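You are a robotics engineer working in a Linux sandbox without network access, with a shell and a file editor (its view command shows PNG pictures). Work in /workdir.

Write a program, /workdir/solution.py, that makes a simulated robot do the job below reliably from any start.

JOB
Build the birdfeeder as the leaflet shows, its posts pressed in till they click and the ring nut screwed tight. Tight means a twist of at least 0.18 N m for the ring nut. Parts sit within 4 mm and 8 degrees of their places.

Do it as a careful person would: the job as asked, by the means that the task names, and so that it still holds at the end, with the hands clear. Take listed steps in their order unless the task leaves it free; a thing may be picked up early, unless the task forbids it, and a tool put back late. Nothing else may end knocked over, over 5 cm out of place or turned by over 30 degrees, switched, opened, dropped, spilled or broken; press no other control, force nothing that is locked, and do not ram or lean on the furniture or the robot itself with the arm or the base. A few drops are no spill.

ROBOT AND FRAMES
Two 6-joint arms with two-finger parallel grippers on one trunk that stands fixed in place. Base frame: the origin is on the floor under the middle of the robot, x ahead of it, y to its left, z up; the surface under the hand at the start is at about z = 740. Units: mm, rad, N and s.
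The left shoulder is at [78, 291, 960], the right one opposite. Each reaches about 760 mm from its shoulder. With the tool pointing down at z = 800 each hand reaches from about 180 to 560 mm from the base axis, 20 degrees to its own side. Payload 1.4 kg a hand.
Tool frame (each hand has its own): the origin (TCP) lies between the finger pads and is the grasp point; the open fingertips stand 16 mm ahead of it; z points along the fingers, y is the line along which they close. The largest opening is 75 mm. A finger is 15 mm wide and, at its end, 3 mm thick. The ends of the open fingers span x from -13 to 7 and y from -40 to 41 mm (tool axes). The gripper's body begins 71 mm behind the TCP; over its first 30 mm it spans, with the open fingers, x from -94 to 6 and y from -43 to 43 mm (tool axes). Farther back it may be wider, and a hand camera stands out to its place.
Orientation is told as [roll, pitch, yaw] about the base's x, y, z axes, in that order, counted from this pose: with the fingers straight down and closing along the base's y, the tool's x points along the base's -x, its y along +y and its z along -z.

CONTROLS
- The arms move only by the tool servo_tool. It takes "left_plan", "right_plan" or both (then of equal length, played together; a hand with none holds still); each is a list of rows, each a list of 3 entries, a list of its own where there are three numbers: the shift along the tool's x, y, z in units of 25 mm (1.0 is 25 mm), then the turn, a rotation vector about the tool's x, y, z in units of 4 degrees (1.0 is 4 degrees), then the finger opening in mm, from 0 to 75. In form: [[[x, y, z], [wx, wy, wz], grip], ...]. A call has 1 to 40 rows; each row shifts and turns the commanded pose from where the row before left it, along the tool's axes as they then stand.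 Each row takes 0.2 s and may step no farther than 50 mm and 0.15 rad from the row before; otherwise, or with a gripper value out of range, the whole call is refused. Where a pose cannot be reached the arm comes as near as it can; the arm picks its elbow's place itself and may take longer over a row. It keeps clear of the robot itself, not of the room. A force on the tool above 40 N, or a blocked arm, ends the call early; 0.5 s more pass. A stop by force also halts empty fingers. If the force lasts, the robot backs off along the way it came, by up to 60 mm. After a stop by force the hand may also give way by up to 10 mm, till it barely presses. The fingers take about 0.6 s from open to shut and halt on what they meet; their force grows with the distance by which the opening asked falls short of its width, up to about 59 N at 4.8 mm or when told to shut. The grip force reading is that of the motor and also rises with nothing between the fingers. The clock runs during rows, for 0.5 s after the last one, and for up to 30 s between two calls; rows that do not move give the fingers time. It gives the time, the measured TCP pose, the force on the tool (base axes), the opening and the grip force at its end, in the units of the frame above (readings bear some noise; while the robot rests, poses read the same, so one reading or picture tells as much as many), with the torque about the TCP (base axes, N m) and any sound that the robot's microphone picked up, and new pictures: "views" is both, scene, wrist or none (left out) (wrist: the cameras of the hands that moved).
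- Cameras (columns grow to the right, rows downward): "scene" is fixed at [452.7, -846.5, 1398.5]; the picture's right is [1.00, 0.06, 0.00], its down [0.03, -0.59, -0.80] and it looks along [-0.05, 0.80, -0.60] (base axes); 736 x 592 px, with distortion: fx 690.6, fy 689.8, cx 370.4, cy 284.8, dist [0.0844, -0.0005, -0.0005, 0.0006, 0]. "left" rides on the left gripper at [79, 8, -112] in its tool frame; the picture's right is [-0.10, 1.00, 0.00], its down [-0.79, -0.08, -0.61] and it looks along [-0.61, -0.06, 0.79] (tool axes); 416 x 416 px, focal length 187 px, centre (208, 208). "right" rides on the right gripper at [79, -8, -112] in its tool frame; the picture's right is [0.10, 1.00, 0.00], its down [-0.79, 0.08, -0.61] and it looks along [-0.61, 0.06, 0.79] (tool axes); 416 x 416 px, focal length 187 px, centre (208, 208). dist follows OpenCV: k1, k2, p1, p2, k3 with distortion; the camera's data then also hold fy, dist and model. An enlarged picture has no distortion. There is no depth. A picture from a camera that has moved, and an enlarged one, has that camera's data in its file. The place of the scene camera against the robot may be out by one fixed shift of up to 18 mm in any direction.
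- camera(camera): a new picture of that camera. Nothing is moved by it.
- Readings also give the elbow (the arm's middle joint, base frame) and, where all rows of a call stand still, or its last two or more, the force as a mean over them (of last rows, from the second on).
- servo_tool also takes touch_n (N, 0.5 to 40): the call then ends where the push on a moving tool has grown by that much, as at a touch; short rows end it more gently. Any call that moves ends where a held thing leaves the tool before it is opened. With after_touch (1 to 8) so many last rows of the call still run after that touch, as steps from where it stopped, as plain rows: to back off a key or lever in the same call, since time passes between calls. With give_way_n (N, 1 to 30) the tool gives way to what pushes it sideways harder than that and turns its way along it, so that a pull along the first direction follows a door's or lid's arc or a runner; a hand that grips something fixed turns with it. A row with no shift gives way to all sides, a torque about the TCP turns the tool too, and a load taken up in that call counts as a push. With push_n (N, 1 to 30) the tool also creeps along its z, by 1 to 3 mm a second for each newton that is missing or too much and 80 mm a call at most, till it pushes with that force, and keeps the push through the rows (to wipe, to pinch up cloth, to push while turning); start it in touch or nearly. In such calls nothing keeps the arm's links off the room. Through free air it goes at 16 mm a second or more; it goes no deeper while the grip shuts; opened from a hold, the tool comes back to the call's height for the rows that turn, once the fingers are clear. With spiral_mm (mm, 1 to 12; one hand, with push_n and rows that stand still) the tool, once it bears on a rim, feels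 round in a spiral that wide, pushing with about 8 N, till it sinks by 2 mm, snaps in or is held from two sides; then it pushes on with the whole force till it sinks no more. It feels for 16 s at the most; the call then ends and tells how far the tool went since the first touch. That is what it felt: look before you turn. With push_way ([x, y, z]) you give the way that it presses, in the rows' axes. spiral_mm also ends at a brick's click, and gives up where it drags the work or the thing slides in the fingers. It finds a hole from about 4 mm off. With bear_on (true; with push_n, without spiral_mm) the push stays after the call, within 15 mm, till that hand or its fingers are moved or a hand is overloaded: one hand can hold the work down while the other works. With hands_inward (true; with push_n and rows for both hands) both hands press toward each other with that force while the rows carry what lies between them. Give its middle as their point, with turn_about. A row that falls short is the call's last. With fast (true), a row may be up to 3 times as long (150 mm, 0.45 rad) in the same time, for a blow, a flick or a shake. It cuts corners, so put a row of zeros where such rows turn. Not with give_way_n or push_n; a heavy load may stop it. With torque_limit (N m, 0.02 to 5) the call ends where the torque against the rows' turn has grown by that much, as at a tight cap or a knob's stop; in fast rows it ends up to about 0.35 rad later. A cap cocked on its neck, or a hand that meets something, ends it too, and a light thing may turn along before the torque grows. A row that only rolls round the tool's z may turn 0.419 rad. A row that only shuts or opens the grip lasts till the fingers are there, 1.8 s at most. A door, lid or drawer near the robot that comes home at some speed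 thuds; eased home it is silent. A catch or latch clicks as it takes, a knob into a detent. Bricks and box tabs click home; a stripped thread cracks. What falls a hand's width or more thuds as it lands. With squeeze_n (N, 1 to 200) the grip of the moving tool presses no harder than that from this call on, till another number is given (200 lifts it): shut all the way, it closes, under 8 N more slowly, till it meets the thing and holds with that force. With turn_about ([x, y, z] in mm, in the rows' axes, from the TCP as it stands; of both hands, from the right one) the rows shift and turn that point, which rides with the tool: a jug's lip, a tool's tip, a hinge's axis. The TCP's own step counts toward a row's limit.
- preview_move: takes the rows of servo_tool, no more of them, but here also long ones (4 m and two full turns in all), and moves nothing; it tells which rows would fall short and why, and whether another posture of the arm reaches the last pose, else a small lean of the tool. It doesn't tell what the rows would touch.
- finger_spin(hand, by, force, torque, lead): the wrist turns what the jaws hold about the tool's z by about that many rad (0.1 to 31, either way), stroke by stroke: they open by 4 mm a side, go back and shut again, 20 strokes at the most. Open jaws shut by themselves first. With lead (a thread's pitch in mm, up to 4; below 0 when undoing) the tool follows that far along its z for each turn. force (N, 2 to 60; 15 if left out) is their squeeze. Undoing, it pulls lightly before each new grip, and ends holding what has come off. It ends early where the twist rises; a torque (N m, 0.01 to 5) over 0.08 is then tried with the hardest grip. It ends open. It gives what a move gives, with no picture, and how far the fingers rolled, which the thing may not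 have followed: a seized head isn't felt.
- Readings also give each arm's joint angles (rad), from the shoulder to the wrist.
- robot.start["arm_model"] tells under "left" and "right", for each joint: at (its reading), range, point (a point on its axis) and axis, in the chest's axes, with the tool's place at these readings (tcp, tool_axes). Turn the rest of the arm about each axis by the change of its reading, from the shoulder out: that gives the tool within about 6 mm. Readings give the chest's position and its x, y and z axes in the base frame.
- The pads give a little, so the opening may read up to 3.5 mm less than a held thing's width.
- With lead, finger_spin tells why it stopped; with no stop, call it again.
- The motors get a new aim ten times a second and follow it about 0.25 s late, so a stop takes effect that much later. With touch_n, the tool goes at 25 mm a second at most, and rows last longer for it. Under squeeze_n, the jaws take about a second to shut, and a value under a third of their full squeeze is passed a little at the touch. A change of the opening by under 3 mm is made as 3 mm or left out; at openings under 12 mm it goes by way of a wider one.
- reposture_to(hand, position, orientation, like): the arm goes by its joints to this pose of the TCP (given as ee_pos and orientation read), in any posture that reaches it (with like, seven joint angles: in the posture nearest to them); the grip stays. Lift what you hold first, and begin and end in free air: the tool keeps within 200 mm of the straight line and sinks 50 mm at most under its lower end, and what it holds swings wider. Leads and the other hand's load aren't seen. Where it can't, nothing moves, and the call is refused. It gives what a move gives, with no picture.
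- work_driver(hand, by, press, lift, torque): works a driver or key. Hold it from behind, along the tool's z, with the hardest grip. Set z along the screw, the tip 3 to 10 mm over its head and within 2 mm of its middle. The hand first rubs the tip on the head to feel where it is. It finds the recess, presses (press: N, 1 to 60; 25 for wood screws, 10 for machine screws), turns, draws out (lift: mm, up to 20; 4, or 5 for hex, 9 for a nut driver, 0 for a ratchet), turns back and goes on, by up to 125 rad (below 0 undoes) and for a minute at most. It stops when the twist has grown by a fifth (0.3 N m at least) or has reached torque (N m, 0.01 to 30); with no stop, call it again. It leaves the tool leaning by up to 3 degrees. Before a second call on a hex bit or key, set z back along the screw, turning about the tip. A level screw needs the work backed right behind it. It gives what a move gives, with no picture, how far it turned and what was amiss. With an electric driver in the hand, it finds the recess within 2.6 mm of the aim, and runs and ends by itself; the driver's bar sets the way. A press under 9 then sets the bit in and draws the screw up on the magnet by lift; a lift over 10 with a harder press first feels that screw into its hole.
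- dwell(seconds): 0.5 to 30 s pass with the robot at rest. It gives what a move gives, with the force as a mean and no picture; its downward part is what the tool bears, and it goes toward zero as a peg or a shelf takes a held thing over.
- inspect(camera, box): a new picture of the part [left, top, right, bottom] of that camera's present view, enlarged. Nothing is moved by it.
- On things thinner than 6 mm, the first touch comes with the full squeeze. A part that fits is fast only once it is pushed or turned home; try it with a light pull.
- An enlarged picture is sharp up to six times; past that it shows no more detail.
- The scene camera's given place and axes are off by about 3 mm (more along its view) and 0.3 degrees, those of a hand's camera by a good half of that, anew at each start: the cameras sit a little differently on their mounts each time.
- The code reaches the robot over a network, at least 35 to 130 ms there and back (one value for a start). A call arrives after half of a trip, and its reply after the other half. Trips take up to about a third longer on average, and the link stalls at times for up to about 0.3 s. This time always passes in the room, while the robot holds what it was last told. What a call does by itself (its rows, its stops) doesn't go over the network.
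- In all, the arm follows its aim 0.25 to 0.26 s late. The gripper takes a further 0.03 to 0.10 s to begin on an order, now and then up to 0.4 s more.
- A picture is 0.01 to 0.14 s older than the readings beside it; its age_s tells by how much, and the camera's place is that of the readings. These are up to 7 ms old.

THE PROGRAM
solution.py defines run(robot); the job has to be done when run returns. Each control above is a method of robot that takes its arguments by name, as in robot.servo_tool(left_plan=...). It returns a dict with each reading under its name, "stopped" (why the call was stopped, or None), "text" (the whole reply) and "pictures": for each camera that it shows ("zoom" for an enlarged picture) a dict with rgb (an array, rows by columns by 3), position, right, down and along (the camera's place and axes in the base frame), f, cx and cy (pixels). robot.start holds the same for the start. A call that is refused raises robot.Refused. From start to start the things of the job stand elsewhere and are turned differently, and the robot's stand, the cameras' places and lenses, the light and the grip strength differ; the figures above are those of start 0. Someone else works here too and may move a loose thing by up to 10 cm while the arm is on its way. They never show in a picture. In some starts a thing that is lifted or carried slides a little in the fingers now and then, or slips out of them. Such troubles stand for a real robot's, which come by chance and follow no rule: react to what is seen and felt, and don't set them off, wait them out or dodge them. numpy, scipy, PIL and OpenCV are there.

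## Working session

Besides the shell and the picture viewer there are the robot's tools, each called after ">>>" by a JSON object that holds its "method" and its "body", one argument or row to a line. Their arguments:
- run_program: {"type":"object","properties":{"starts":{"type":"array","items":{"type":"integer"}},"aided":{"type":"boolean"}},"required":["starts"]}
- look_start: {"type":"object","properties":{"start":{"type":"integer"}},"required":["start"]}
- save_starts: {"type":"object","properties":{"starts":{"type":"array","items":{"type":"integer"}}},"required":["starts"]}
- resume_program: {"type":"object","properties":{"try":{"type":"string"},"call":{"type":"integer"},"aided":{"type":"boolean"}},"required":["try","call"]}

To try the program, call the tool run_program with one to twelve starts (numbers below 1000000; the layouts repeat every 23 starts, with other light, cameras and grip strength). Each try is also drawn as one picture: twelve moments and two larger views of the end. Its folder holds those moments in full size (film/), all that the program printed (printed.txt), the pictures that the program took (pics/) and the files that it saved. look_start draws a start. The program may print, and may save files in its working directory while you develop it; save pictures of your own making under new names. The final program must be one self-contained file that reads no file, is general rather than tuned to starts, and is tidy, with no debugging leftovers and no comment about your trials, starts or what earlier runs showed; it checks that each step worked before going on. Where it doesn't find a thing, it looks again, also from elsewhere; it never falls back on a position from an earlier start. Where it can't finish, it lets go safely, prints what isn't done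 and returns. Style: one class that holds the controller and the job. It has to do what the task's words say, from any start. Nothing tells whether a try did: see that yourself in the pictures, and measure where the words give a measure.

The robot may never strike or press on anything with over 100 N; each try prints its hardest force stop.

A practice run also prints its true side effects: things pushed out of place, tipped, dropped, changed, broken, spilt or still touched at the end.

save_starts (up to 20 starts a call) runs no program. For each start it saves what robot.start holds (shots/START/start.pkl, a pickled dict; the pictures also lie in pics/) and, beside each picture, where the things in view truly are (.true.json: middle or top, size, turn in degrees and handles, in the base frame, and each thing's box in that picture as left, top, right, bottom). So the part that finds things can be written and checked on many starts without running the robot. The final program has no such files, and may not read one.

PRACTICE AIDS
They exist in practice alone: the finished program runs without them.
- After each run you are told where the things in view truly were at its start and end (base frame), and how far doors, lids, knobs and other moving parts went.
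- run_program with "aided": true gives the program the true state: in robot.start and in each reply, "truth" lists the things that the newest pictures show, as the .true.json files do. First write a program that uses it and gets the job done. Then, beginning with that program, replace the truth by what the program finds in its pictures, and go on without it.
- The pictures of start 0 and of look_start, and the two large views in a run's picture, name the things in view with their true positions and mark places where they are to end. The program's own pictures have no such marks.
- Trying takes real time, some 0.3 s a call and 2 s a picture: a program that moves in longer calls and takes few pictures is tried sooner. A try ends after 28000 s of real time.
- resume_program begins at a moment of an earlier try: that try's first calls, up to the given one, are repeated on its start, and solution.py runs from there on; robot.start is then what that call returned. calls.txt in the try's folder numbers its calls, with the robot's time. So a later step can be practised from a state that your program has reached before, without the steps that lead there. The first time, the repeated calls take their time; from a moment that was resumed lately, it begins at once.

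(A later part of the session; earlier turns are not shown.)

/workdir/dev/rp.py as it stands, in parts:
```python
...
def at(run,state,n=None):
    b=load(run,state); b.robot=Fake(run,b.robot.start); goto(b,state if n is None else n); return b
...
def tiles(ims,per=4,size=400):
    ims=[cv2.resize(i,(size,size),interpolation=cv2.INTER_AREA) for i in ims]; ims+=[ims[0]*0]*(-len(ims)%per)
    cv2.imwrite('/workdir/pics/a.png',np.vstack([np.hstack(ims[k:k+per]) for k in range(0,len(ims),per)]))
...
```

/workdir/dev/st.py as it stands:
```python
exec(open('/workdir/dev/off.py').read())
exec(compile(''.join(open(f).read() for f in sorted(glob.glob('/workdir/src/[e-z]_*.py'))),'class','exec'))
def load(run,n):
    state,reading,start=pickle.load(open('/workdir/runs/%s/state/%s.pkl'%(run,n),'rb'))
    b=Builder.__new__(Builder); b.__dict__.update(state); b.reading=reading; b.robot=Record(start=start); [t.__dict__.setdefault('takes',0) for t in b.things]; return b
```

```bash
cd /workdir; cat src/f_job.py
```

```text
    # ------------------------------------------------------------ measuring parts

    def measure(self, arm, thing):
        """Finds anew, from close by, where a thing is that is to be taken. If it is gone from there, looks for it."""
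        body, middle = thing.holder or thing, SHAPES[thing.kind].middle
        shape, parts = self.whole(body)
        view = self.look_at(arm, body.kind, [body.pose], 10)
        view = shadowless(view) if thing.kind == 'nut' else view
        aloft = self.on_feeder(thing) or raised(body.kind, body.pose)
        tilt = 5 if aloft else {'nut': 10, 'rack': 1}.get(body.kind, 2)
        found = locate([view], shape, body.pose if aloft else rested(body.kind, body.pose), (8, 8, 3, tilt, tilt, 6),
                       self.screens(*parts), carry(inv(body.pose) @ thing.pose, middle), 12)
        if thing.kind == 'nut' and not aloft:
            found = fit([view], shape, rested('nut', found.pose), (3, 3, 0.3, 0.3, 0.3, 3), self.screens(thing), 6)
        if found.quality > 0.55 and found.count > 25:
            self.move(body, found.pose)
            if body is not thing:
                body, found = thing, locate([view], SHAPES[thing.kind], thing.pose, (0.5, 0.5, 0.5, 2, 2, 1),
                                            self.screens(thing), np.zeros(3), 1)
        if found.quality < 0.5 and found.seen > 40:
            if thing.grip is None and not self.on_feeder(thing):
                self.refind(body, arm)
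            raise RuntimeError('the %s was not where it had been' % body.kind)

    def fit_feeder(self, view, spread, anchor, slide):
        """Fits the base, with the posts that are fast in it, to a view; slide is how many mm to search.
        For a load that goes on above the roof, it is the end of the rod that counts."""
        shape, parts = self.firm()
        loads = [(SHAPES[arm.load.kind], self.load_pose(arm)) for arm in self.arms if arm.load]
        found = locate([view], shape, self.base.pose, spread, self.screens(*parts) + loads, anchor, slide)
        if loads and shape.low[2] > RIM and slide < 10:
            end = fit([view], ROD_END, found.pose, (0.4, 0.4, 0.1, 0.1, 0.1, 0.1), self.screens(self.base) + loads, 0, anchor)
            found.pose = end.pose if end.quality > 0.55 and end.count > 12 else found.pose
        return found

    def base_seen(self, arm, point):
        """Where this arm's camera has the base, with most care for a point in the base's frame."""
        points = np.array([(125 * i, 125 * j, 10) for i, j in CORNERS] + [point + (0, 0, 20)])
        found = self.fit_feeder(self.look(arm, carry(self.base.pose, points)), (10, 10, 4, 1.3, 1.3, 3), point, 18)
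        if found.quality < 0.6 or found.count < 50:
            raise RuntimeError('the base was not where it had been')
        return found.pose

    def load_pose(self, arm):
        return self.tool(arm) @ inv(arm.load.grip)

    def close_up(self, arm, plan):
        """A picture of the load and of the guide below it."""
        points = np.vstack([carry(self.load_pose(plan.arm), np.vstack(hulls(SHAPES[plan.thing.kind]))),
                            carry(self.base.pose, plan.mouth - (0, 0, 20))])
        if plan.thing.kind == 'roof':
            points = np.vstack([points, carry(self.base.pose, [(90 * i, 90 * j, 0) for i, j in CORNERS])])
        return self.look(arm, padded(points, 12))

    def fit_load(self, plan, view, start, spread, usual, reaches=NEAR):
        """Fits the load's pose in the tool's frame to a view. Where the quality falls short of the usual one,
        the load may have slid or swung between the fingers."""
        back, shape = inv(self.tool(plan.arm)), SHAPES[plan.thing.kind]
        view = Record(**{**vars(view), 'camera': back @ view.camera, 'balls': placed_balls(back, view.balls)})
        screens, anchor = [(other, back @ where) for other, where in self.standing()], plan.grip[:3, 3]
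        best = first = fit([view], shape, start, spread, screens, 0, anchor, reaches)
        for k in range(90):
            slide, swing, enough = (2.3 * k ** 0.5, 0.1, usual - 0.07) if k < 50 else (k % 7, 0.7, min(usual - 0.07, 0.62))
            if first.seen < 25 or best.quality > enough:
                break
            slid = (shift(slide * cos(2.4 * k), 0, slide * sin(2.4 * k)) @ about(1, swing * sin(1.7 * k)) @ start
                    @ about(2, radians(3 * spread[3]) * sin(2.9 * k)))
            best = max(best, fit([view], shape, slid, spread, screens, 6, anchor, FAR), key=worth)
        best = best if worth(best) > 1.15 * worth(first) else first
        return best if best.quality > 0.5 and best.count > 15 else fit([], shape, start, spread, anchor=anchor)

    def squared(self, plan, load):
        """A pose of the load in the tool's frame, without what the flat pads don't allow. A round part may roll."""
        anchor = shift(*plan.grip[:3, 3])
        planned = inv(plan.grip) @ anchor
        step = gap(planned, load @ anchor)
        roll = about(2, step[3:] @ load[:3, 2] * (KINDS[plan.thing.kind].play > 1))
        return nudged(planned, step * (1, 0, 1, 0, 1, 0), planned[:3, 3]) @ inv(anchor) @ roll

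    def note_grip(self, plan, grip):
        """Notes how the load is held. A round part needn't be turned back for having rolled."""
        if len(KINDS[plan.thing.kind].turns) == len(ROUND):
            plan.place = plan.place @ about(2, yaw_of(plan.thing.grip @ inv(grip)))
        plan.thing.grip = grip

    def side_view(self, plan):
        """The other hand's picture of the load, placed by the feeder in it, and the fit that places it."""
        view = self.close_up(self.other(plan.arm), plan)
        view.camera = self.base.pose @ plan.eye
        found = self.fit_feeder(view, (1.5, 1.5, 1, 0.15, 0.15, 0.5), plan.mouth, 4)
        if found.quality < 0.5:
            found = self.fit_feeder(view, (5, 5, 3, 1, 1, 2), plan.mouth, 12)
        if found.quality < 0.45:
            raise RuntimeError('the feeder is not where it had been')
        plan.eye = inv(found.pose) @ view.camera
        view.camera = self.base.pose @ plan.eye
        return view, found

    def measure_load(self, plan):
        """Finds how the load stands to its place. Each hand's camera tells what lies across its line of sight."""
        arm, thing, play = plan.arm, plan.thing, KINDS[plan.thing.kind].play
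        own, tool, start = self.close_up(arm, plan), self.tool(arm), self.squared(plan, inv(thing.grip))
        base = self.fit_feeder(own, (2.5, 2.5, 2, 0.2, 0.2, 0.5), plan.mouth, 5)
        if base.quality < (0.45 if base.count >= 20 else 0.7) or base.count < 6 or thing.kind == 'roof':
            if base.seen > 80 and thing.kind != 'roof':
                raise RuntimeError('the feeder is not where it had been')
            base = fit([], SHAPES['base'], self.base.pose, (6, 6, 4, 0.5, 0.5, 0.5), anchor=plan.mouth)
        self.move(self.base, base.pose)
        spread, loose = (2.5, 0.3, 2.5, play, 2, play), (5, 5, 5, 1 + play, 3, 1 + play)
        held = self.fit_load(plan, own, start, spread, plan.usual[0], CLOSE if plan.gauged else NEAR)
        if plan.eye is None:
            if not plan.gauged or norm(gap(start, held.pose)[:3]) > 4:
                self.note_grip(plan, inv(held.pose))
            plan.usual[0] = max(held.quality, 0.7)
            return
        side, placing = self.side_view(plan)
        seen = self.fit_load(plan, side, start if plan.gauged else self.squared(plan, held.pose), loose, plan.usual[1])
        if not seen.count and (not held.count or not base.count):
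            raise RuntimeError('the %s cannot be seen in the hand' % thing.kind)
        foot = (tool @ held.pose)[:3, 3]
        bias = np.diag(np.r_[[0.3] * 3, radians([play] * 3)] ** 2)
        of_base, of_eye = doubt_at(base, foot), doubt_at(placing, foot) + depth_doubt(side, foot, 3) + bias

        def joint(near, far):
            of_load, miss = doubt_at(near, foot, tool) + depth_doubt(own, foot, 1.5), gap(tool @ near.pose, tool @ far.pose)
            pull = np.linalg.solve(of_base + of_load + of_eye + doubt_at(far, foot, tool), miss) * bool(far.count)
            return Record(base=nudged(base.pose, -of_base @ pull, foot), load=nudged(tool @ near.pose, of_load @ pull, foot),
                          value=1.3 * worth(near) / (worth(held) + 1) + worth(far) / (worth(seen) + 1) - pull @ miss / 30,
                          discord=pull @ miss, qualities=[max(near.quality, 0.7), max(far.quality, 0.7)])

        options = [joint(held, seen)]
        if options[0].discord > 8:
            ray = unit(held.pose[:3, 3] - arm.mount[:3, 3])
            options += [joint(self.fit_load(plan, own, self.squared(plan, pose), spread, 0, CLOSE), seen)
                        for pose in (start, seen.pose, inv(tool) @ options[0].load)]
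            options += [joint(held, self.fit_load(plan, side, shift(*ray * depth) @ held.pose, loose, 0, CLOSE))
                        for depth in range(-6, 7, 2)]
        best = max(options, key=lambda option: option.value)
        self.move(self.base, best.base)
        self.note_grip(plan, inv(best.load) @ tool)
        plan.gauged, plan.usual = True, best.qualities
        if norm((thing.grip - plan.grip)[:3, 3]) > 20:
            raise RuntimeError('the %s cannot be seen in the hand' % thing.kind)

    def lookouts(self, plan, height):
        """Poses of the other hand from which it sees the load from the side at this height, the best first."""
        arm, eye, kind = plan.arm, self.other(plan.arm), KINDS[plan.thing.kind]
        shape, where = SHAPES[plan.thing.kind], self.base.pose @ shift(z=height) @ plan.place
        tools = np.array([self.goal(plan, height) for height in (height, plan.release, kind.clear + 25)])
        if merit(arm.model, tools[:1], plan.width, self.obstacles())[0] == -np.inf:
            return []
        balls = arm_balls(arm.model, joints_for(arm.model, tools), hand_balls(arm.side, plan.width))
        own = unit(where[:3, 3] - (tools[0] @ arm.mount)[:3, 3])
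        gazes = self.gazes(eye, where[:3, 3], (260, 310, 370, 440), range(-10, 80, 12), (-0.6, 0, 0.6), alone=True)
        steepness = 0.3 if plan.mouth[2] < POST_TOP else 0
        values, lens, others = np.zeros(len(gazes)), self.lens(eye), np.vstack(balls)
        for k, tool in enumerate(gazes):
            mine = arm_balls(eye.model, joints_for(eye.model, tool), hand_balls(eye.side, 75))
            room = (cdist(mine[:, :3], others[:, :3]) - mine[:, 3:] - others[:, 3]).min()
            view = Record(**{**vars(lens), 'camera': tool @ eye.mount}, balls=balls[0], rgb=np.zeros((PICTURE, PICTURE)))
            ray = where[:3, 3] - view.camera[:3, 3]
            angle = norm(np.cross(unit(ray), own))
            if room > 25 and unit(ray)[2] < -steepness and angle > 0.4:
                seen = len(samples(view, shape, where, self.standing())[0])
                values[k] = min(room / 25 - 1, 1) * (seen > 20) * seen * angle * np.sqrt(np.hypot(*ray[:2])) / norm(ray)
        return gazes[np.argsort(-values)[:np.count_nonzero(values)]]

    def watch(self, plan, gazes):
        """Brings the other hand to the first of the poses from which it can make out the base."""
        eye = self.other(plan.arm)
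        for tool in self.random.permutation(gazes[:20])[:3] if self.failures else gazes[:12:4]:
            try:
                self.travel(eye, tool)
                plan.eye = inv(self.base_seen(eye, plan.mouth)) @ self.lens(eye).camera
                return
            except RuntimeError:
                continue
        if len(gazes) and self.failures < 3:
            raise RuntimeError('the %s cannot be watched' % plan.thing.kind)
        self.park(eye)

    # ------------------------------------------------------------ taking and placing

    def plan(self, things, places, kind=None, bonus=0, without=(), arms=None):
        """The best way to take one of the things and to bring it to one of the places in the base's frame."""
        best = Record(value=-np.inf, thing=None)
        for thing, arm in product(things, arms or self.arms):
            obstacles, ways = self.obstacles(None, thing, *without), ways_to_take(thing.kind, thing.pose, not kind)
            taking = pick_merits(arm.model, ways, thing.kind, thing.pose,
                                 obstacles if thing.grip is None else self.obstacles(arm, thing))
            good = np.flatnonzero(taking > -np.inf)
            if len(good) and len(places):
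                placing, release = place_merits(arm.model, ways.grips[good], ways.widths[good],
                                                self.base.pose @ places, obstacles, kind)
                value = taking[good, None] + placing + bonus + self.whim((len(good), 1))
                i, j = np.unravel_index(value.argmax(), value.shape)
                if value[i, j] > best.value:
                    best = Record(value=value[i, j], thing=thing, arm=arm, pick=ways.picks[good[i]], place=places[j],
                                  grip=ways.grips[good[i]], width=ways.widths[good[i]], opening=ways.openings[good[i]],
                                  release=release[i, j], relay=kind is None)
        return best

    def whim(self, size):
        """Chance values that grow with the setbacks, so that a way that failed isn't chosen again and again."""
        return 0.7 * self.failures * self.random.normal(size=size)

    def free_spots(self, thing, aloft=False):
        """Poses in the base's frame where the thing could lie as it lay, or be held upright in the air."""
        shape, rest = SHAPES[thing.kind], np.eye(4)
        if not aloft:
            rest = rested(thing.kind, thing.pose if thing.pose[2, 2] < 0.7 else rest)
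        rest = shift(*-carry(rest, shape.middle) * (1, 1, aloft)) @ rest
        heights, ideal = ((150, 210), (340, 60)) if aloft else ((10,), (380, 250))
        spots = np.array(list(product(range(260, 561, 50), range(-520, 521, 65), TABLE + np.array(heights))))
        others = self.standing(thing) + [(SHAPES['base'], shift(-self.too_far()) @ self.base.pose)]
        room = np.min([distance(other, carry(inv(where), spots)) for other, where in others], 0)
        spots = spots[room > norm(carry(rest, np.vstack(hulls(shape)))[:, :2], axis=1).max() + 32]
        spots = spots[np.argsort(norm(np.abs(spots[:, :2]) - ideal, axis=1))[:16]] * (1, 1, aloft)
        return (inv(self.base.pose) @ shift(*spots.T)[:, None] @ yaws(360, 30) @ rest).reshape(-1, 4, 4)

    def stopovers(self, thing, places, carrier):
        """Poses to which an arm may bring the thing so that it can be taken on to one of the places, and how well.
        A perch that has fallen over is passed to the other hand in the air."""
        aloft, obstacles = fallen(thing), self.obstacles(None, thing)
        spots = self.free_spots(thing, aloft)
        ways, onward = ways_to_take(thing.kind, self.base.pose @ spots[0]), np.full(len(spots), -np.inf)
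        for arm in [self.other(carrier)] if aloft else self.arms:
            placing = place_merits(arm.model, ways.grips, ways.widths, self.base.pose @ places, obstacles,
                                   thing.kind)[0].max(1) - ways.costs
            good = np.argsort(-placing)[:min(np.isfinite(placing).sum(), 40)]
            taking = place_merits(arm.model, ways.picks[good], ways.widths[good] + 5, self.base.pose @ spots, obstacles)[0]
            onward = np.maximum(onward, (taking + placing[good, None]).max(0, initial=-np.inf))
        good = np.argsort(-onward)[:np.isfinite(onward).sum()]
        return spots[good], onward[good]

    def approach(self, plan):
        """Brings the open fingers round the thing. Returns the pose that they were meant to reach."""
        arm, thing = plan.arm, plan.thing
        arm.opening = plan.opening
        above = headroom(thing.kind, thing.pose, thing.pose @ plan.pick)
        self.travel(arm, shift(z=max(above + 15, HOVER)) @ thing.pose @ plan.pick)
        for attempt in range(5):
            self.measure(arm, thing)
            tool = thing.pose @ plan.pick
            if attempt and norm((tool - self.tool(arm))[:2, 3]) < 1.5 + 0.5 * attempt:
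                break
            if not attempt:
                self.reach(arm, shift(z=above + 9) @ tool, 12)
            self.step(arm, shift(z=above) @ tool, 12 if attempt else 0, 0.9)
        if above > 16:
            self.step(arm, shift(z=8) @ tool)
        tips = carry(tool, [(7, 0, 16), (-6, 0, 16)])[:, 2].min()
        if tips < TABLE + 3:
            self.step(arm, shift(z=TABLE - 1 - tips) @ tool)
        for _ in range(3):
            if (self.tool(arm) - tool)[2, 3] > 1.2:
                self.step(arm, tool)
        return tool

    def grasp(self, plan):
        arm, thing = plan.arm, plan.thing
        tool = self.approach(plan)
        self.set_fingers(arm, 0, 12 if thing.kind == 'cup' else 200)
        self.play(arm, [arm.aim] * 2)
        if not self.holding(plan):
            thing.lost = thing.holder is None and thing.grip is None and not self.on_feeder(thing)
            raise RuntimeError('the %s was not gripped well' % thing.kind)
        thing.grip = plan.grip @ shift(*(inv(tool) @ self.tool(arm))[:3, 3] * (1, 0, 1))
        self.task, arm.load, self.other(arm).load, thing.holder = plan, thing, None, None
        thing.takes += 1

    def take(self, plan):
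        arm = plan.arm
        self.park(self.other(arm))
        self.grasp(plan)
        above = shift(z=HOVER + KINDS[plan.thing.kind].clear * self.on_feeder(plan.thing)) @ self.tool(arm)
        if self.glide(arm, shift(z=18) @ arm.aim, 6) or self.reach(arm, above) or not self.holding(plan):
            raise RuntimeError('the %s did not come up with the hand' % plan.thing.kind)

    def hand_over(self, plan):
        """Holds the load out, and takes it with the other hand."""
        giver, taker, thing = plan.arm, self.other(plan.arm), plan.thing
        self.park(taker)
        self.travel(giver, self.goal(plan, 0))
        thing.pose = self.load_pose(giver)
        onward = self.plan([thing], np.vstack(self.places(thing.kind)), thing.kind, arms=[taker])
        if not onward.thing:
            raise RuntimeError('the other hand cannot take the %s' % thing.kind)
        self.grasp(onward)
        self.set_fingers(giver, plan.width + 12)
        self.reach(giver, self.tool(giver) @ shift(z=-60), 10)

    def holding(self, plan):
        return max(plan.width - 4.5, 1) < self.width(plan.arm) < plan.width + 3

    def goal(self, plan, height):
        """The tool's pose with the load so high above its place."""
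        return self.base.pose @ shift(z=height) @ plan.place @ plan.thing.grip

    def offset(self, plan):
        """Where the load's foot is, from its place, in the base's axes."""
        return (inv(self.base.pose) @ self.load_pose(plan.arm) - plan.place)[:3, 3]

    def line_up(self, plan):
        """Brings the load over its guide, and the other hand to where it sees both from the side."""
        arm, kind = plan.arm, KINDS[plan.thing.kind]
        plan.mouth = carry(plan.place, (0, 0, SHAPES[plan.thing.kind].low[2] + kind.mouth))
        plan.eye, plan.gauged, plan.usual, plan.clicks = None, False, [0.95, 0.95], self.clicks
        self.park(self.other(arm))
        for height in (kind.mouth + 5, kind.clear + 50, kind.clear + 110):
            gazes = self.lookouts(plan, height)
            if len(gazes):
                break
        self.travel(arm, self.goal(plan, max(height * bool(len(gazes)), kind.clear + 20)))
        if not self.holding(plan):
            raise RuntimeError('the %s has left the hand' % plan.thing.kind)
        if plan.thing.kind != 'roof':
            self.move(self.base, self.base_seen(arm, plan.mouth))
        self.watch(plan, gazes)
        self.measure_load(plan)
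        joints = joints_for(arm.model, self.goal(plan, plan.release))
        if clearance(arm_balls(arm.model, joints[None], hand_balls(arm.side, plan.width)), self.obstacles()) < -4:
            raise RuntimeError('the %s has swung in the hand' % plan.thing.kind)
        if height > kind.clear + 20:
            plan.eye = None
        arm.free_height = self.goal(plan, kind.clear + 20)[2, 3]
        self.step(arm, self.goal(plan, kind.mouth + 9))
        self.measure_load(plan)

    def aim_at_mouth(self, plan, aside):
        """Brings the load, by sight, to just above the mouth of its guide, or so far aside from it."""
        for attempt in range(10):
            if not self.holding(plan):
                raise RuntimeError('the %s has left the hand' % plan.thing.kind)
            self.measure_load(plan)
            if norm((self.offset(plan) - aside)[:2]) < 0.8 + 0.15 * attempt:
                return
            goal = shift(*self.base.pose[:3, :3] @ aside) @ self.goal(plan, KINDS[plan.thing.kind].mouth + 2.5)
            self.step(plan.arm, goal, 12, 0.8)
        raise RuntimeError('the %s cannot be held over its place' % plan.thing.kind)

    def enter(self, plan):
        """Brings the load into the mouth of its guide. If it keeps meeting the edge, tries in a spiral round it."""
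        arm, kind = plan.arm, KINDS[plan.thing.kind]
        self.step(arm, self.goal(plan, kind.mouth + 2.5))
        for misses in range(13):
            self.aim_at_mouth(plan, 0.85 * max(misses - 2, 0) ** 0.5 * np.array([cos(2.4 * misses), sin(2.4 * misses), 0]))
            aim = arm.aim
            self.glide(arm, shift(z=kind.inside - 2.5 - self.offset(plan)[2]) @ aim, 5, touch_n=8)
            if self.offset(plan)[2] < kind.inside:
                return
            self.play(arm, [shift(z=height) @ aim for height in (12, 12, 6, 0)])
        raise RuntimeError('the %s does not go in' % plan.thing.kind)

    def lower(self, plan):
        """Slides the load down its guide, to where it is let go, and rocks it where it catches.
        The roof is always rocked, so that its boss drops into the frame."""
        arm, kind = plan.arm, plan.thing.kind
        lag = joints_for(arm.plain, arm.aim) - joints_for(arm.model, self.goal(plan, self.offset(plan)[2]))

        def aims(height, sway, turn):
            loads = np.array([shift(sway * sin(a), sway * sin(2 * a), height) @ plan.place @ about(2, turn * sin(a))
                              for a in np.linspace(0, 2 * pi, 13)])
            return links(arm.plain, joints_for(arm.model, self.base.pose @ loads @ plan.thing.grip) + lag)[3]

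        def home():
            slack = 5 if kind == 'post' or attempt > 3 else 2
            return self.clicks > plan.clicks or self.offset(plan)[2] < plan.release + slack

        for attempt in range(6):
            self.glide(arm, aims(plan.release - 2 - 1.5 * attempt, 0, 0)[0], 6, touch_n=12)
            if kind == 'roof' or not home():
                self.play(arm, aims(self.offset(plan)[2] - 3, 0 if home() else 2 + attempt / 2,
                                    radians(KINDS[kind].play + 1)))
            if not self.holding(plan):
                break
            if home():
                return
        raise RuntimeError('the %s does not slide home' % kind)

    def press(self, plan):
        """Presses the load down till there has been a further click, and keeps the soft wrist from swerving."""
        arm, start = plan.arm, plan.arm.aim
        for _ in range(9):
            step = winding(arm.model, self.joints(arm), self.load_pose(arm)[:3, 3], (0, 0, -4))
            step += self.lack(arm, self.goal(plan, self.offset(plan)[2])) * (0, 0, 0, 0.7, 0.7, 0.7)
            if self.clicks > plan.clicks or self.creep(arm, step):
                break
        self.glide(arm, start, 5)
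        return self.clicks > plan.clicks

    def let_go(self, plan):
        arm, thing, kind = plan.arm, plan.thing, KINDS[plan.thing.kind]
        away = self.goal(plan, HOVER if plan.relay else kind.clear + 20)
        self.set_fingers(arm, max(plan.width + 7, 40 if plan.relay else kind.berth))
        self.play(arm, [arm.aim] * 2)
        arm.load, thing.grip, thing.pose = None, None, self.base.pose @ plan.place
        thing.holder = None if plan.relay else self.base
        self.reach(arm, away, 12)

    def glances(self, plan, shape):
        """Pictures of a part in its seat: from where the hands are, then from elsewhere."""
        thing, corners = plan.thing, np.vstack(hulls(shape))
        yield self.look(plan.arm, padded(carry(thing.pose, corners), 14))
        if plan.eye is not None:
            view = self.look(self.other(plan.arm), padded(carry(thing.pose, corners), 14))
            yield Record(**{**vars(view), 'camera': self.base.pose @ plan.eye})
        for arm in plan.arm, self.other(plan.arm):
            self.park(self.other(arm))
            if self.face(arm, carry(thing.pose, (0, 0, shape.high[2] + 8)), (240, 290, 340), 10):
                if thing.kind != 'roof':
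                    self.move(self.base, self.base_seen(arm, plan.place[:3, 3]))
                yield self.look(arm, padded(carry(thing.pose, corners), 14))

    def confirm(self, plan):
        """Makes sure that a part that was let go sits in its place. If it sits askew, or is a post
        that hasn't clicked, it is noted as loose, to be taken again."""
        thing, sights = plan.thing, []
        shape = BARREL if thing.kind == 'nut' else SHAPES[thing.kind]
        for view in self.glances(plan, shape):
            tight, wide = (locate([view], shape, thing.pose, spread, self.standing(thing), shape.middle, slide)
                           for spread, slide in (((2, 2, 2, 1, 1, 1), 3), ((8, 8, 8, 8, 8, 8), 15)))
            found = wide if worth(wide) > 1.3 * worth(tight) else tight
            found.home = (thing.kind != 'post' and norm(found.pivot - carry(thing.pose, shape.middle)) < 6
                          and norm(gap(thing.pose, found.pose)[3:]) < radians(3.5))
            if found.quality > 0.6 and found.count >= 15:
                if found.home and found.quality > 0.73:
                    return
                sights.append(found)
        best = max(sights, key=lambda sight: sight.quality, default=None)
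        if not best and self.strayed(thing):
            raise RuntimeError('the %s did not stay in its place' % thing.kind)
        if best and not best.home and thing.takes < 5 and not KINDS[thing.kind].drop:
            thing.pose, thing.holder = best.pose, None
            if self.plan([thing], plan.place @ KINDS[thing.kind].turns, thing.kind).thing:
                raise RuntimeError('the %s does not sit well' % thing.kind)
            thing.pose, thing.holder = self.base.pose @ plan.place, self.base
        if not best or not best.home:
            self.flaws.append('a %s may not sit well in its place' % thing.kind)

    def set_down(self, plan):
        """Lays the load on the table."""
        self.travel(plan.arm, self.goal(plan, HOVER))
        self.reach(plan.arm, self.goal(plan, 14), 12)
        self.step(plan.arm, self.goal(plan, 6))
        self.step(plan.arm, self.goal(plan, 0))
        self.let_go(plan)
```

```bash
cd /workdir; for d in runs/0[3-6]*; do [ -f $d/log.txt ] || continue; awk -v d=$d '/ install [a-z]+$/ {k=$NF} /screw|tighten/ {k="screw"} / grasp $/ {n++} /thud/ && k!="screw" {print d, k, n, $1,$2, substr($0, index($0,"reply"), 90)}' $d/log.txt; done | sort -t_ -k2,2 -s | cut -c1-150 | head -60; cat src/g_nut.py
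```

```text
runs/048_start0 nut  [852 1124s reply {'stopped': 'stopped in row 2 (left hand): the held thing left the tool; the command
runs/049_start1 nut 20 [835 1084s reply {'heard': 'thud'} []
runs/059_start27 perch 12 [1245 2415s reply {'stopped': 'stopped in row 6 (right hand): the held thing left the tool; the comman
runs/059_start27 perch 9 [896 1330s reply {'stopped': 'stopped in row 8 (right hand): the held thing left the tool; the comman
runs/050_start29 cone 1 [172 292s reply {'heard': 'thud'} []
runs/048_start3 cup  [533 800s reply {'heard': 'thud'} []
runs/048_start3 cup  [535 803s reply {'heard': 'thud, thud'} []
runs/049_start3 nut 19 [1038 1669s reply {'heard': 'thud'} []
runs/064_start71 post 4 [232 360s reply {'stopped': 'stopped in row 14 (left hand): the held thing left the tool; the comman

    # ------------------------------------------------------------ screwing the nut

    def nut_height(self, arm, nut):
        """Finds anew where the feeder's top is, and how high the nut stands above the washer.
        Returns None if the nut doesn't show upright on the rod."""
        seat = np.array([0, 0, WASHER_TOP])
        view = self.look(arm, carry(self.base.pose, [seat + (30 * i, 30 * j, z) for i, j in CORNERS for z in (-40, 25)]))
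        found = self.fit_feeder(view, (4, 4, 2, 0.7, 0.7, 3), seat, 8)
        if found.quality < 0.4:
            raise RuntimeError('the roof cannot be made out')
        self.move(self.base, found.pose)
        found = max((locate([view], BARREL, self.base.pose @ shift(z=WASHER_TOP + height), (0.7, 0.7, 2, 1, 1, 0.1),
                            [], np.zeros(3), 1) for height in (0, 3, 6)), key=lambda result: result.count * result.quality)
        if found.quality < 0.5:
            return None
        nut.pose = found.pose
        return (inv(self.base.pose) @ nut.pose)[2, 3] - WASHER_TOP

    def follow(self, arm, joints, **options):
        return self.play(arm, links(arm.plain, np.array(joints))[3], **options)

    def twist(self, arm):
        return self.reading[arm.name + '_torque'][2]

    def rehearse(self, arm, joints):
        """Makes a stroke with open fingers. Returns, along it, the joints' lag and the twist that friction feigns."""
        lags, twists = [np.zeros(6)], []
        for aim in joints:
            self.follow(arm, [aim + lags[-1]])
            lags.append(aim + lags[-1] - self.joints(arm))
            twists.append(self.twist(arm))
        return np.array(lags[1:]), np.array(twists)

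    def tighten(self, arm, aims, twists):
        """Turns on step by step with the hardest grip. Returns whether the twist was reached."""
        self.set_fingers(arm, 0)
        felt = [0]
        for aim, friction in zip(aims, twists):
            self.follow(arm, [aim])
            felt.append(self.twist(arm) - friction)
            if min(felt[-2:]) > TWIST:
                return True
        return False

    def screw(self, nut):
        """Screws the nut down and tight, stroke by stroke. The strokes keep their axis, lest they drag the feeder
        along. After setbacks, a nut that may sit cocked is given a few light strokes to right it."""
        foot = carry(self.base.pose, (0, 0, WASHER_TOP))
        (_, tools), arm = max(((widest_stroke(arm.model, foot, self.obstacles(None, nut)), arm) for arm in self.arms),
                              key=lambda option: option[0][0])
        self.park(self.other(arm))
        arm.opening = STROKE_OPENING
        self.travel(arm, shift(*foot + (0, 0, 40)) @ tools[0])
        self.move(self.base, self.base_seen(arm, np.array([0, 0, WASHER_TOP])))
        self.reach(arm, shift(*nut.pose[:3, 3] + (0, 0, 3)) @ tools[0], 12)
        self.nut_height(arm, nut)
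        axis = nut.pose[:3, 3].copy()
        joints = joints_for(arm.model, shift(*axis) @ tools)
        lags, twists = self.rehearse(arm, joints)
        newton = np.array([winding(arm.model, aim, axis, (0, 0, -1)) for aim in joints])
        tight, snug, blind = False, False, 0
        for _ in range(45):
            self.set_fingers(arm, STROKE_OPENING)
            self.follow(arm, joints[norm((joints - self.joints(arm)) * LEVERS, axis=1).argmin()::-1])
            height = self.nut_height(arm, nut)
            blind = blind + 1 if height is None else 0
            if tight or blind > (4 if self.failures > 1 else 1):
                break
            miss = nut.pose[:3, 3] - axis
            axis += miss * np.r_[[1 - 6 / max(norm(miss[:2]), 6)] * 2, 1]
            joints = joints_for(arm.model, shift(*axis) @ tools)
            self.follow(arm, (joints + lags)[:2])
            self.set_fingers(arm, 0, 15)
            if not blind and height < (1.5 if snug else 0.2):
                tight = self.tighten(arm, (joints + lags + 7 * newton)[2:], twists[2:])
                self.glide(arm, arm.read, 5)
            else:
                snug = self.follow(arm, (joints + lags + 2 * newton)[2:], torque_limit=0.25)
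        self.reach(arm, shift(z=45) @ self.tool(arm), 12)
        if blind:
            raise RuntimeError('the nut cannot be seen on the rod')
        if not tight or height > 1.2:
            raise RuntimeError('the nut is not screwed down tight')
```

```bash
cd /workdir; for d in runs/0[4-6]*; do [ -f $d/log.txt ] || continue; awk -v d=$d '/ install [a-z]+ *$/ {k=$NF} / screw / {k="screw"} / grasp $/ {n++} /left the tool|has left the hand|did not come up|did not stay/ && k!="screw" && !/install RAISED|TROUBLE/ {print d, k, n, $1,$2, substr($0, 18, 80)}' $d/log.txt; done | sort -t_ -k2,2 -s | cut -c1-150 | uniq | head -60; ls runs | awk -F_ '$1>=48 {print $2}' | sort -u | wc -l
```

```text
runs/048_start0 nut  [852 1124s     reply {'stopped': 'stopped in row 2 (left hand): the held thing left the too
runs/049_start10 nut 21 [778 1112s     reply {'stopped': 'stopped in row 1 (left hand): the held thing left the too
runs/049_start10 nut 21 [778 1113s  take RAISED the nut did not come up with the hand
runs/049_start10 perch 12 [531 781s    reply {'stopped': 'stopped in row 2 (right hand): the held thing left the too
runs/049_start10 perch 12 [531 782s take RAISED the perch did not come up with the hand
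runs/048_start11 nut  [830 1118s     reply {'stopped': 'stopped in row 3 (right hand): the held thing left the to
runs/048_start11 nut  [830 1119s  take RAISED the nut did not come up with the hand
runs/062_start12 roof 17 [757 1098s     reply {'stopped': 'stopped in row 2 (left hand): the held thing left the too
runs/062_start12 roof 17 [757 1099s  take RAISED the roof did not come up with the hand
runs/062_start20 perch 15 [804 1155s     reply {'stopped': 'stopped in row 2 (right hand): the held thing left the to
runs/062_start20 perch 15 [804 1156s  take RAISED the perch did not come up with the hand
runs/050_start26 cup 12 [601 873s    reply {'stopped': 'stopped in row 4 (right hand): the held thing left the too
runs/050_start27 nut 20 [847 1220s     reply {'stopped': 'stopped in row 8 (left hand): the held thing left the too
runs/060_start27 perch  [897 1334s line_up RAISED the perch has left the hand
runs/061_start27 perch  [897 1335s ne_up RAISED the perch has left the hand
runs/059_start27 perch 12 [1245 2415s ]    reply {'stopped': 'stopped in row 6 (right hand): the held thing left the t
runs/059_start27 perch 9 [896 1330s     reply {'stopped': 'stopped in row 8 (right hand): the held thing left the to
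runs/059_start27 roof 17 [1419 2720s ]    reply {'stopped': 'stopped in row 2 (left hand): the held thing left the to
runs/059_start27 roof 17 [1419 2721s ] take RAISED the roof did not come up with the hand
runs/064_start71 post 4 [232 360s   reply {'stopped': 'stopped in row 14 (left hand): the held thing left the tool
48
```

```bash
cd /workdir; cat dev/tail.py dev/x_job.py dev/rp.py | cut -c1-200
```

```text
# ================= dev =================
import pickle, time, os, traceback, sys
np.set_printoptions(precision=2,suppress=True,linewidth=170)
T0=time.time()
DEV=Record(b=None,proxy=None,views=[],moves=[])
def log(*a):
    with open('log.txt','a') as f: print('[%d %.0fs %.0fw]'%(DEV.proxy.n,DEV.b.reading['t'],time.time()-T0) if DEV.b else '',*a,file=f)
def draw(v,items,scale=1,obstacles=()):
    im=cv2.resize(v.rgb[...,::-1],None,fx=scale,fy=scale,interpolation=cv2.INTER_CUBIC)
    for sh,T in items:
        P,uv,n=samples(v,sh,T,obstacles)
        if not len(P): continue
        d,w=nearest_edges(v,uv,n,2)
        for p,dd,ww in zip((uv+0.5)*scale-0.5,d,w):
            cv2.circle(im,tuple(np.round(p*16).astype(int).tolist()),14,(255,255,0) if abs(dd)<1.2 and ww>0.2 else (255,0,255),-1,cv2.LINE_AA,4)
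    return im
def ty(T):
    z=T[:3,2]; y=T[:3,1]; yaw=np.arctan2(-y[0],y[1]); return '%d/%d/%d'%(np.degrees(yaw),np.degrees(np.arctan2(z[0]*cos(yaw)+z[1]*sin(yaw),-z[2])),np.degrees(np.arcsin(y[2])))
def g6(a,b): 
    g=gap(a,b); return np.r_[g[:3],np.degrees(g[3:])]
def p6(T): return np.r_[T[:3,3],np.degrees(turn_of(T))].round(1)
class Proxy:
    def __init__(s,robot,n=0): s._r=robot; s.n=n; s.start=robot.start; s.Refused=robot.Refused; s.truth=robot.start.get('truth')
    def __getattr__(s,name):
        f=getattr(s._r,name)
        def call(**k):
            s.n+=1; r=f(**k)
            if r.get('truth'): s.truth=r['truth']
            if name not in('inspect','camera'):
                extra=[l for l in r['text'].split('\n') if l.split(':')[0].strip() not in r and l.strip()]
                snd={k2:v for k2,v in r.items() if (not k2.startswith(('left','right','chest','t','pictures')) or 'reach' in k2 or 'slip' in k2 or 'slid' in k2) and v}
                snd={k2:v for k2,v in snd.items() if not k2.startswith(('stopped in','hardest','stops so'))}
                if snd or extra: log('   reply',str(snd)[:260],extra)
                DEV.moves.append(dict(n=s.n,name=name,k=k,aims=[a.aim for a in DEV.b.arms],r={a:b for a,b in r.items() if a not in('pictures','text','truth')}))
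            return r
        return call
_fit=fit; _locate=locate
def locate(views,shape,start,spread,obstacles=(),*a,**k):
    r=_locate(views,shape,start,spread,obstacles,*a,**k); kind=([n for n,s in SHAPES.items() if np.allclose(s.low,shape.low)]+['barrel' if shape is BARREL else 'capped' if shape is CAPPED_CROWN else '
    if sys._getframe(2).f_code.co_name=='confirm' and who=='<genexpr>': who='confirm'
    if who not in('<genexpr>','<listcomp>'):
        log('  fit',who,kind,'q%.2f'%r.quality,r.count,g6(start,r.pose)); [keep(v,kind,shape,r,obstacles,who,i) for i,v in enumerate(views)]
    return r
def keep(v,kind,shape,r,obstacles,who,i=0):
    os.makedirs('v',exist_ok=True); name='v/%04d_%s_%s_%d'%(DEV.proxy.n,who,kind,i)
    while os.path.exists(name+'.jpg'): name+='b'
    cv2.imwrite(name+'.jpg',draw(v,[(shape,r.pose)],1,obstacles))
    pickle.dump(dict(png=cv2.imencode('.png',v.rgb)[1],f=v.f,centre=v.centre,camera=v.camera,balls=v.balls,pose=r.pose,quality=r.quality,count=r.count,kind=kind,things=[(t.kind,t.pose) for t in DEV.b.
def checkpoint(tag=''):
    b=DEV.b; os.makedirs('state',exist_ok=True); log('CHECKPOINT',tag)
    pickle.dump(({k:v for k,v in b.__dict__.items() if k not in('robot','reading')},{k:v for k,v in b.reading.items() if k!='pictures'},DEV.proxy.start),open('state/%d.pkl'%DEV.proxy.n,'wb'))
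    pickle.dump(DEV.moves,open('moves.pkl','wb'))
    print(DEV.proxy.n,b.reading['t'],*b.reading['left_ee_pos'],*b.reading['right_ee_pos'],file=open('state/index.txt','a'))
def begin(robot):
    DEV.proxy=Proxy(robot)
    if robot.start['t']>0.01:
        def far(l):
            v=[float(x) for x in l.split()[1:]]; return abs(v[0]-robot.start['t'])+norm(np.r_[robot.start['left_ee_pos'],robot.start['right_ee_pos']]-v[1:])
        import glob
        _,folder,n=min(((far(l),f.split('/')[3],l.split()[0]) for f in sorted(glob.glob('/workdir/runs/*/state/index.txt'))[::-1] for l in open(f)),key=lambda x:x[0])
        state,reading,start=pickle.load(open('/workdir/runs/%s/state/%s.pkl'%(folder,n),'rb'))
        b=Builder.__new__(Builder); b.__dict__.update(state); b.robot=DEV.proxy; b.reading={**reading,**{k:v for k,v in robot.start.items() if k in reading}}; DEV.proxy.start=start; DEV.proxy.n=int(n)
        [t.__dict__.setdefault('takes',0) for t in b.things]
        log('resumed',folder,n,reading['t'],[g6(pose(reading[a.name+'_ee_pos']),pose(b.reading[a.name+'_ee_pos']))[:3] for a in b.arms])
        return b,True
    DEV.b=Builder(DEV.proxy); return DEV.b,False
def wrap(name,after=None):
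    f=getattr(Builder,name)
    def g(self,*a,**k):
        log(name,*[getattr(x,'name',None) or getattr(x,'kind',None) or (x if isinstance(x,(str,int,float)) or (isinstance(x,list) and len(x) and isinstance(x[0],str)) else p6(x) if getattr(x,'shape',0
        try: r=f(self,*a,**k)
        except RuntimeError as e: log(name,'RAISED',e); raise
        if after: after(self,r,*a)
        return r
    setattr(Builder,name,g)
_identify=Builder.identify
def identify(self,arm,kind,rough):
    got=[]; global fit; f=fit
    def spy(*a,**k): r=_fit(*a,**k); got.append((r,a[0][0])); return r
    fit=spy
    try: r=_identify(self,arm,kind,rough)
    finally: fit=f
    if got:
        x,v=max(got,key=lambda g:g[0].count*g[0].quality**2+1000*hasattr(g[0],'score')); keep(v,kind,FULL_RACK if kind=='rack' else SHAPES[kind],x,self.standing(),'id')
        log('  identify',kind,'OK' if r else 'no','s%.2f/%.2f q%.2f'%(rough[0].score,getattr(x,'score',-1),x.quality),x.count,p6(x.pose))
    else: log('  identify',kind,'nothing',p6(rough[0].pose))
    return r
Builder.identify=identify
for name in ('scan','search','calibrate','refind'): wrap(name)
NO_REFIND=True

def after_plan(b,r,*a):
    if r.value==-np.inf: return log('  no plan')
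    log('  plan',r.arm.name,'v%.1f'%r.value,r.thing.pose[:2,3],ty(r.thing.pose@r.pick),'->',r.place[:2,3],ty(b.base.pose@r.place@r.grip),'rel',r.release,'grip',r.grip[:3,3])
wrap('plan',after_plan)
wrap('grasp',lambda b,r,p:log('  held',b.width(p.arm),g6(inv(p.grip),inv(p.thing.grip))))
wrap('line_up',lambda b,r,p:log('  offset',b.offset(p)))

def st(b,p,tag):
    arm=p.arm
    log(tag,b.offset(p),'rot',g6(b.goal(p,0),b.tool(arm))[3:],'F',b.reading[arm.name+'_contact_force'],'lag',(arm.aim-arm.read)[:3,3],'w',b.width(arm))
def spy(name):
    f=getattr(Builder,name)
    def g(self,arm,*a,**k):
        r=f(self,arm,*a,**k); p=getattr(self,'p',None)
        if p and p.arm is arm and arm.load is p.thing and norm(self.offset(p)[:2])<30: st(self,p,'    '+name+'<'+sys._getframe(1).f_code.co_name)
        return r
    setattr(Builder,name,g)
for name in ('creep','glide','step'): spy(name)
for name in ('enter','lower','press','let_go','set_down'): wrap(name,lambda b,r,*p:log('  ->',r))
wrap('watch',lambda b,r,p,g:log('  NO EYE',len(g)) if p.eye is None else log('  eye',(b.base.pose@p.eye)[:3,3]-(b.base.pose@p.place)[:3,3],ty(b.tool(b.other(p.arm)))))
wrap('measure_load',lambda b,r,p:st(b,p,'  seen %s'%r))
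_ti=Builder.install
def install(b,kind):
    b.p=b.task if any(a.load for a in b.arms) else None; r=_ti(b,kind); checkpoint('placed '+kind); return r
Builder.install=install
_take=Builder.grasp
def grasp(b,p): b.p=p; return _take(b,p)
Builder.grasp=grasp
wrap('draw_nearer'); wrap('draw',lambda b,r,w:log('  drawn',w,b.base.pose[:2,3])); wrap('line_up',lambda b,r,p:checkpoint('lined '+p.thing.kind)); wrap('install'); wrap('screw'); wrap('hand_over'); wr
for name in ('confirm','strayed','redirect','find_base'): wrap(name,lambda b,r,*p:log('  ->',r))
_rec=Builder.recover
def recover(b):
    e=sys.exc_info()[1]
    if type(e) is not RuntimeError: log('BUG',traceback.format_exc())
    checkpoint('trouble'); b.trouble=getattr(b,'trouble',0)+1
    for a in b.arms: b.look(a)
    log('TROUBLE',e,[(t['name'],t['centre'],t.get('tilt')) for t in DEV.proxy.truth or [] if b.task and b.task.thing.kind in t['name']]); _rec(b)
Builder.recover=recover
wrap('nut_height',lambda b,r,*a:log('  h',r and round(r,2),b.base.pose[:2,3]))
_survey=Builder.survey
def run(robot):
    b,resumed=begin(robot)
    def survey(b):
        if not resumed: _survey(b); checkpoint('survey')
    Builder.survey=survey
    try:
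        b.build(); log('END',b.flaws); checkpoint('end')
        for a in b.arms: b.travel(a,shift(250,440*a.side,1030)@pointing(-0.9*a.side,0.25))
    except Exception: log(traceback.format_exc()); print('EXC'); checkpoint('exc')
"""replay a recorded run: b=at(run,state,n) gives a Builder whose robot returns the recorded replies from call n+1 on"""
exec(open('/workdir/dev/st.py').read())
def g6(a,b):
    g=gap(a,b); return np.r_[g[:3],np.degrees(g[3:])]
class Fake:
    Refused=KeyError
    def __init__(s,run,start):
        s.run=run; s.start=start; s.dir='/workdir/runs/'+run
        s.moves={m['n']:m for m in pickle.load(open(s.dir+'/moves.pkl','rb'))}
        calls=[l.split() for l in open(s.dir+'/calls.txt') if l.split()[0].isdigit()]
        pc=[int(c[0]) for c in calls if c[3] in('inspect','camera')]
        fs=sorted((f for f in glob.glob(s.dir+'/pics/*.png') if not f.split('/')[-1].startswith('000')),key=lambda f:int(f.split('/')[-1].split('_')[0]))
        assert len(pc)>=len(fs),(len(pc),len(fs))
        s.pics=dict(zip(pc[-len(fs):],fs)); s.n=0
    def picture(s,n):
        f=s.pics[n]; d=json.load(open(f[:-3]+'json')); d['rgb']=cv2.imread(f)[...,::-1].copy(); return d
    def servo_tool(s,**k):
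        s.n+=1; return {'stopped':None,'text':'',**s.moves[s.n]['r']}
    def camera(s,camera,box=None):
        s.n+=1; p=s.picture(s.n); return {'pictures':{'zoom':p,camera:p}}
    inspect=camera
def at(run,state,n=None):
    b=load(run,state); b.robot=Fake(run,b.robot.start); goto(b,state if n is None else n); return b
def goto(b,n):
    f=b.robot; f.n=n; m=f.moves[max(k for k in f.moves if k<=n)]; b.note({'stopped':None,'text':'',**m['r']})
def tiles(ims,per=4,size=400):
    ims=[cv2.resize(i,(size,size),interpolation=cv2.INTER_AREA) for i in ims]; ims+=[ims[0]*0]*(-len(ims)%per)
    cv2.imwrite('/workdir/pics/a.png',np.vstack([np.hstack(ims[k:k+per]) for k in range(0,len(ims),per)]))
def bright(v,g=0.55): return Record(**{**vars(v),'rgb':(255*(v.rgb/255.)**g).astype(np.uint8)})
```

```bash
cd /workdir; cat dev/st.py | cut -c1-220; ls runs/064_start71/state | tr '\n' ' '; cat > /tmp/t1.py <<'E'
exec(open('/workdir/dev/rp.py').read())
b=at('064_start71',232)
ns=[n for n in sorted(b.robot.pics) if 236<=n<=300]
print(ns)
ims=[cv2.imread(b.robot.pics[n]) for n in ns[:12]]
tiles(ims,4,400)
E
python3 /tmp/t1.py; python3 -c "import cv2; print(cv2.__version__)"
```

```text
exec(open('/workdir/dev/off.py').read())
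exec(compile(''.join(open(f).read() for f in sorted(glob.glob('/workdir/src/[e-z]_*.py'))),'class','exec'))
def load(run,n):
    state,reading,start=pickle.load(open('/workdir/runs/%s/state/%s.pkl'%(run,n),'rb'))
    b=Builder.__new__(Builder); b.__dict__.update(state); b.reading=reading; b.robot=Record(start=start); [t.__dict__.setdefault('takes',0) for t in b.things]; return b
1002.pkl 116.pkl 137.pkl 146.pkl 168.pkl 178.pkl 200.pkl 218.pkl 232.pkl 357.pkl 488.pkl 611.pkl 738.pkl 866.pkl 999.pkl index.txt [236, 238, 240, 242, 244, 246, 248, 251, 253, 256, 258, 261, 264, 266, 268, 270, 273, 275, 277, 280, 283, 285, 287, 289, 291, 293, 295, 297, 300]
4.12.0
```

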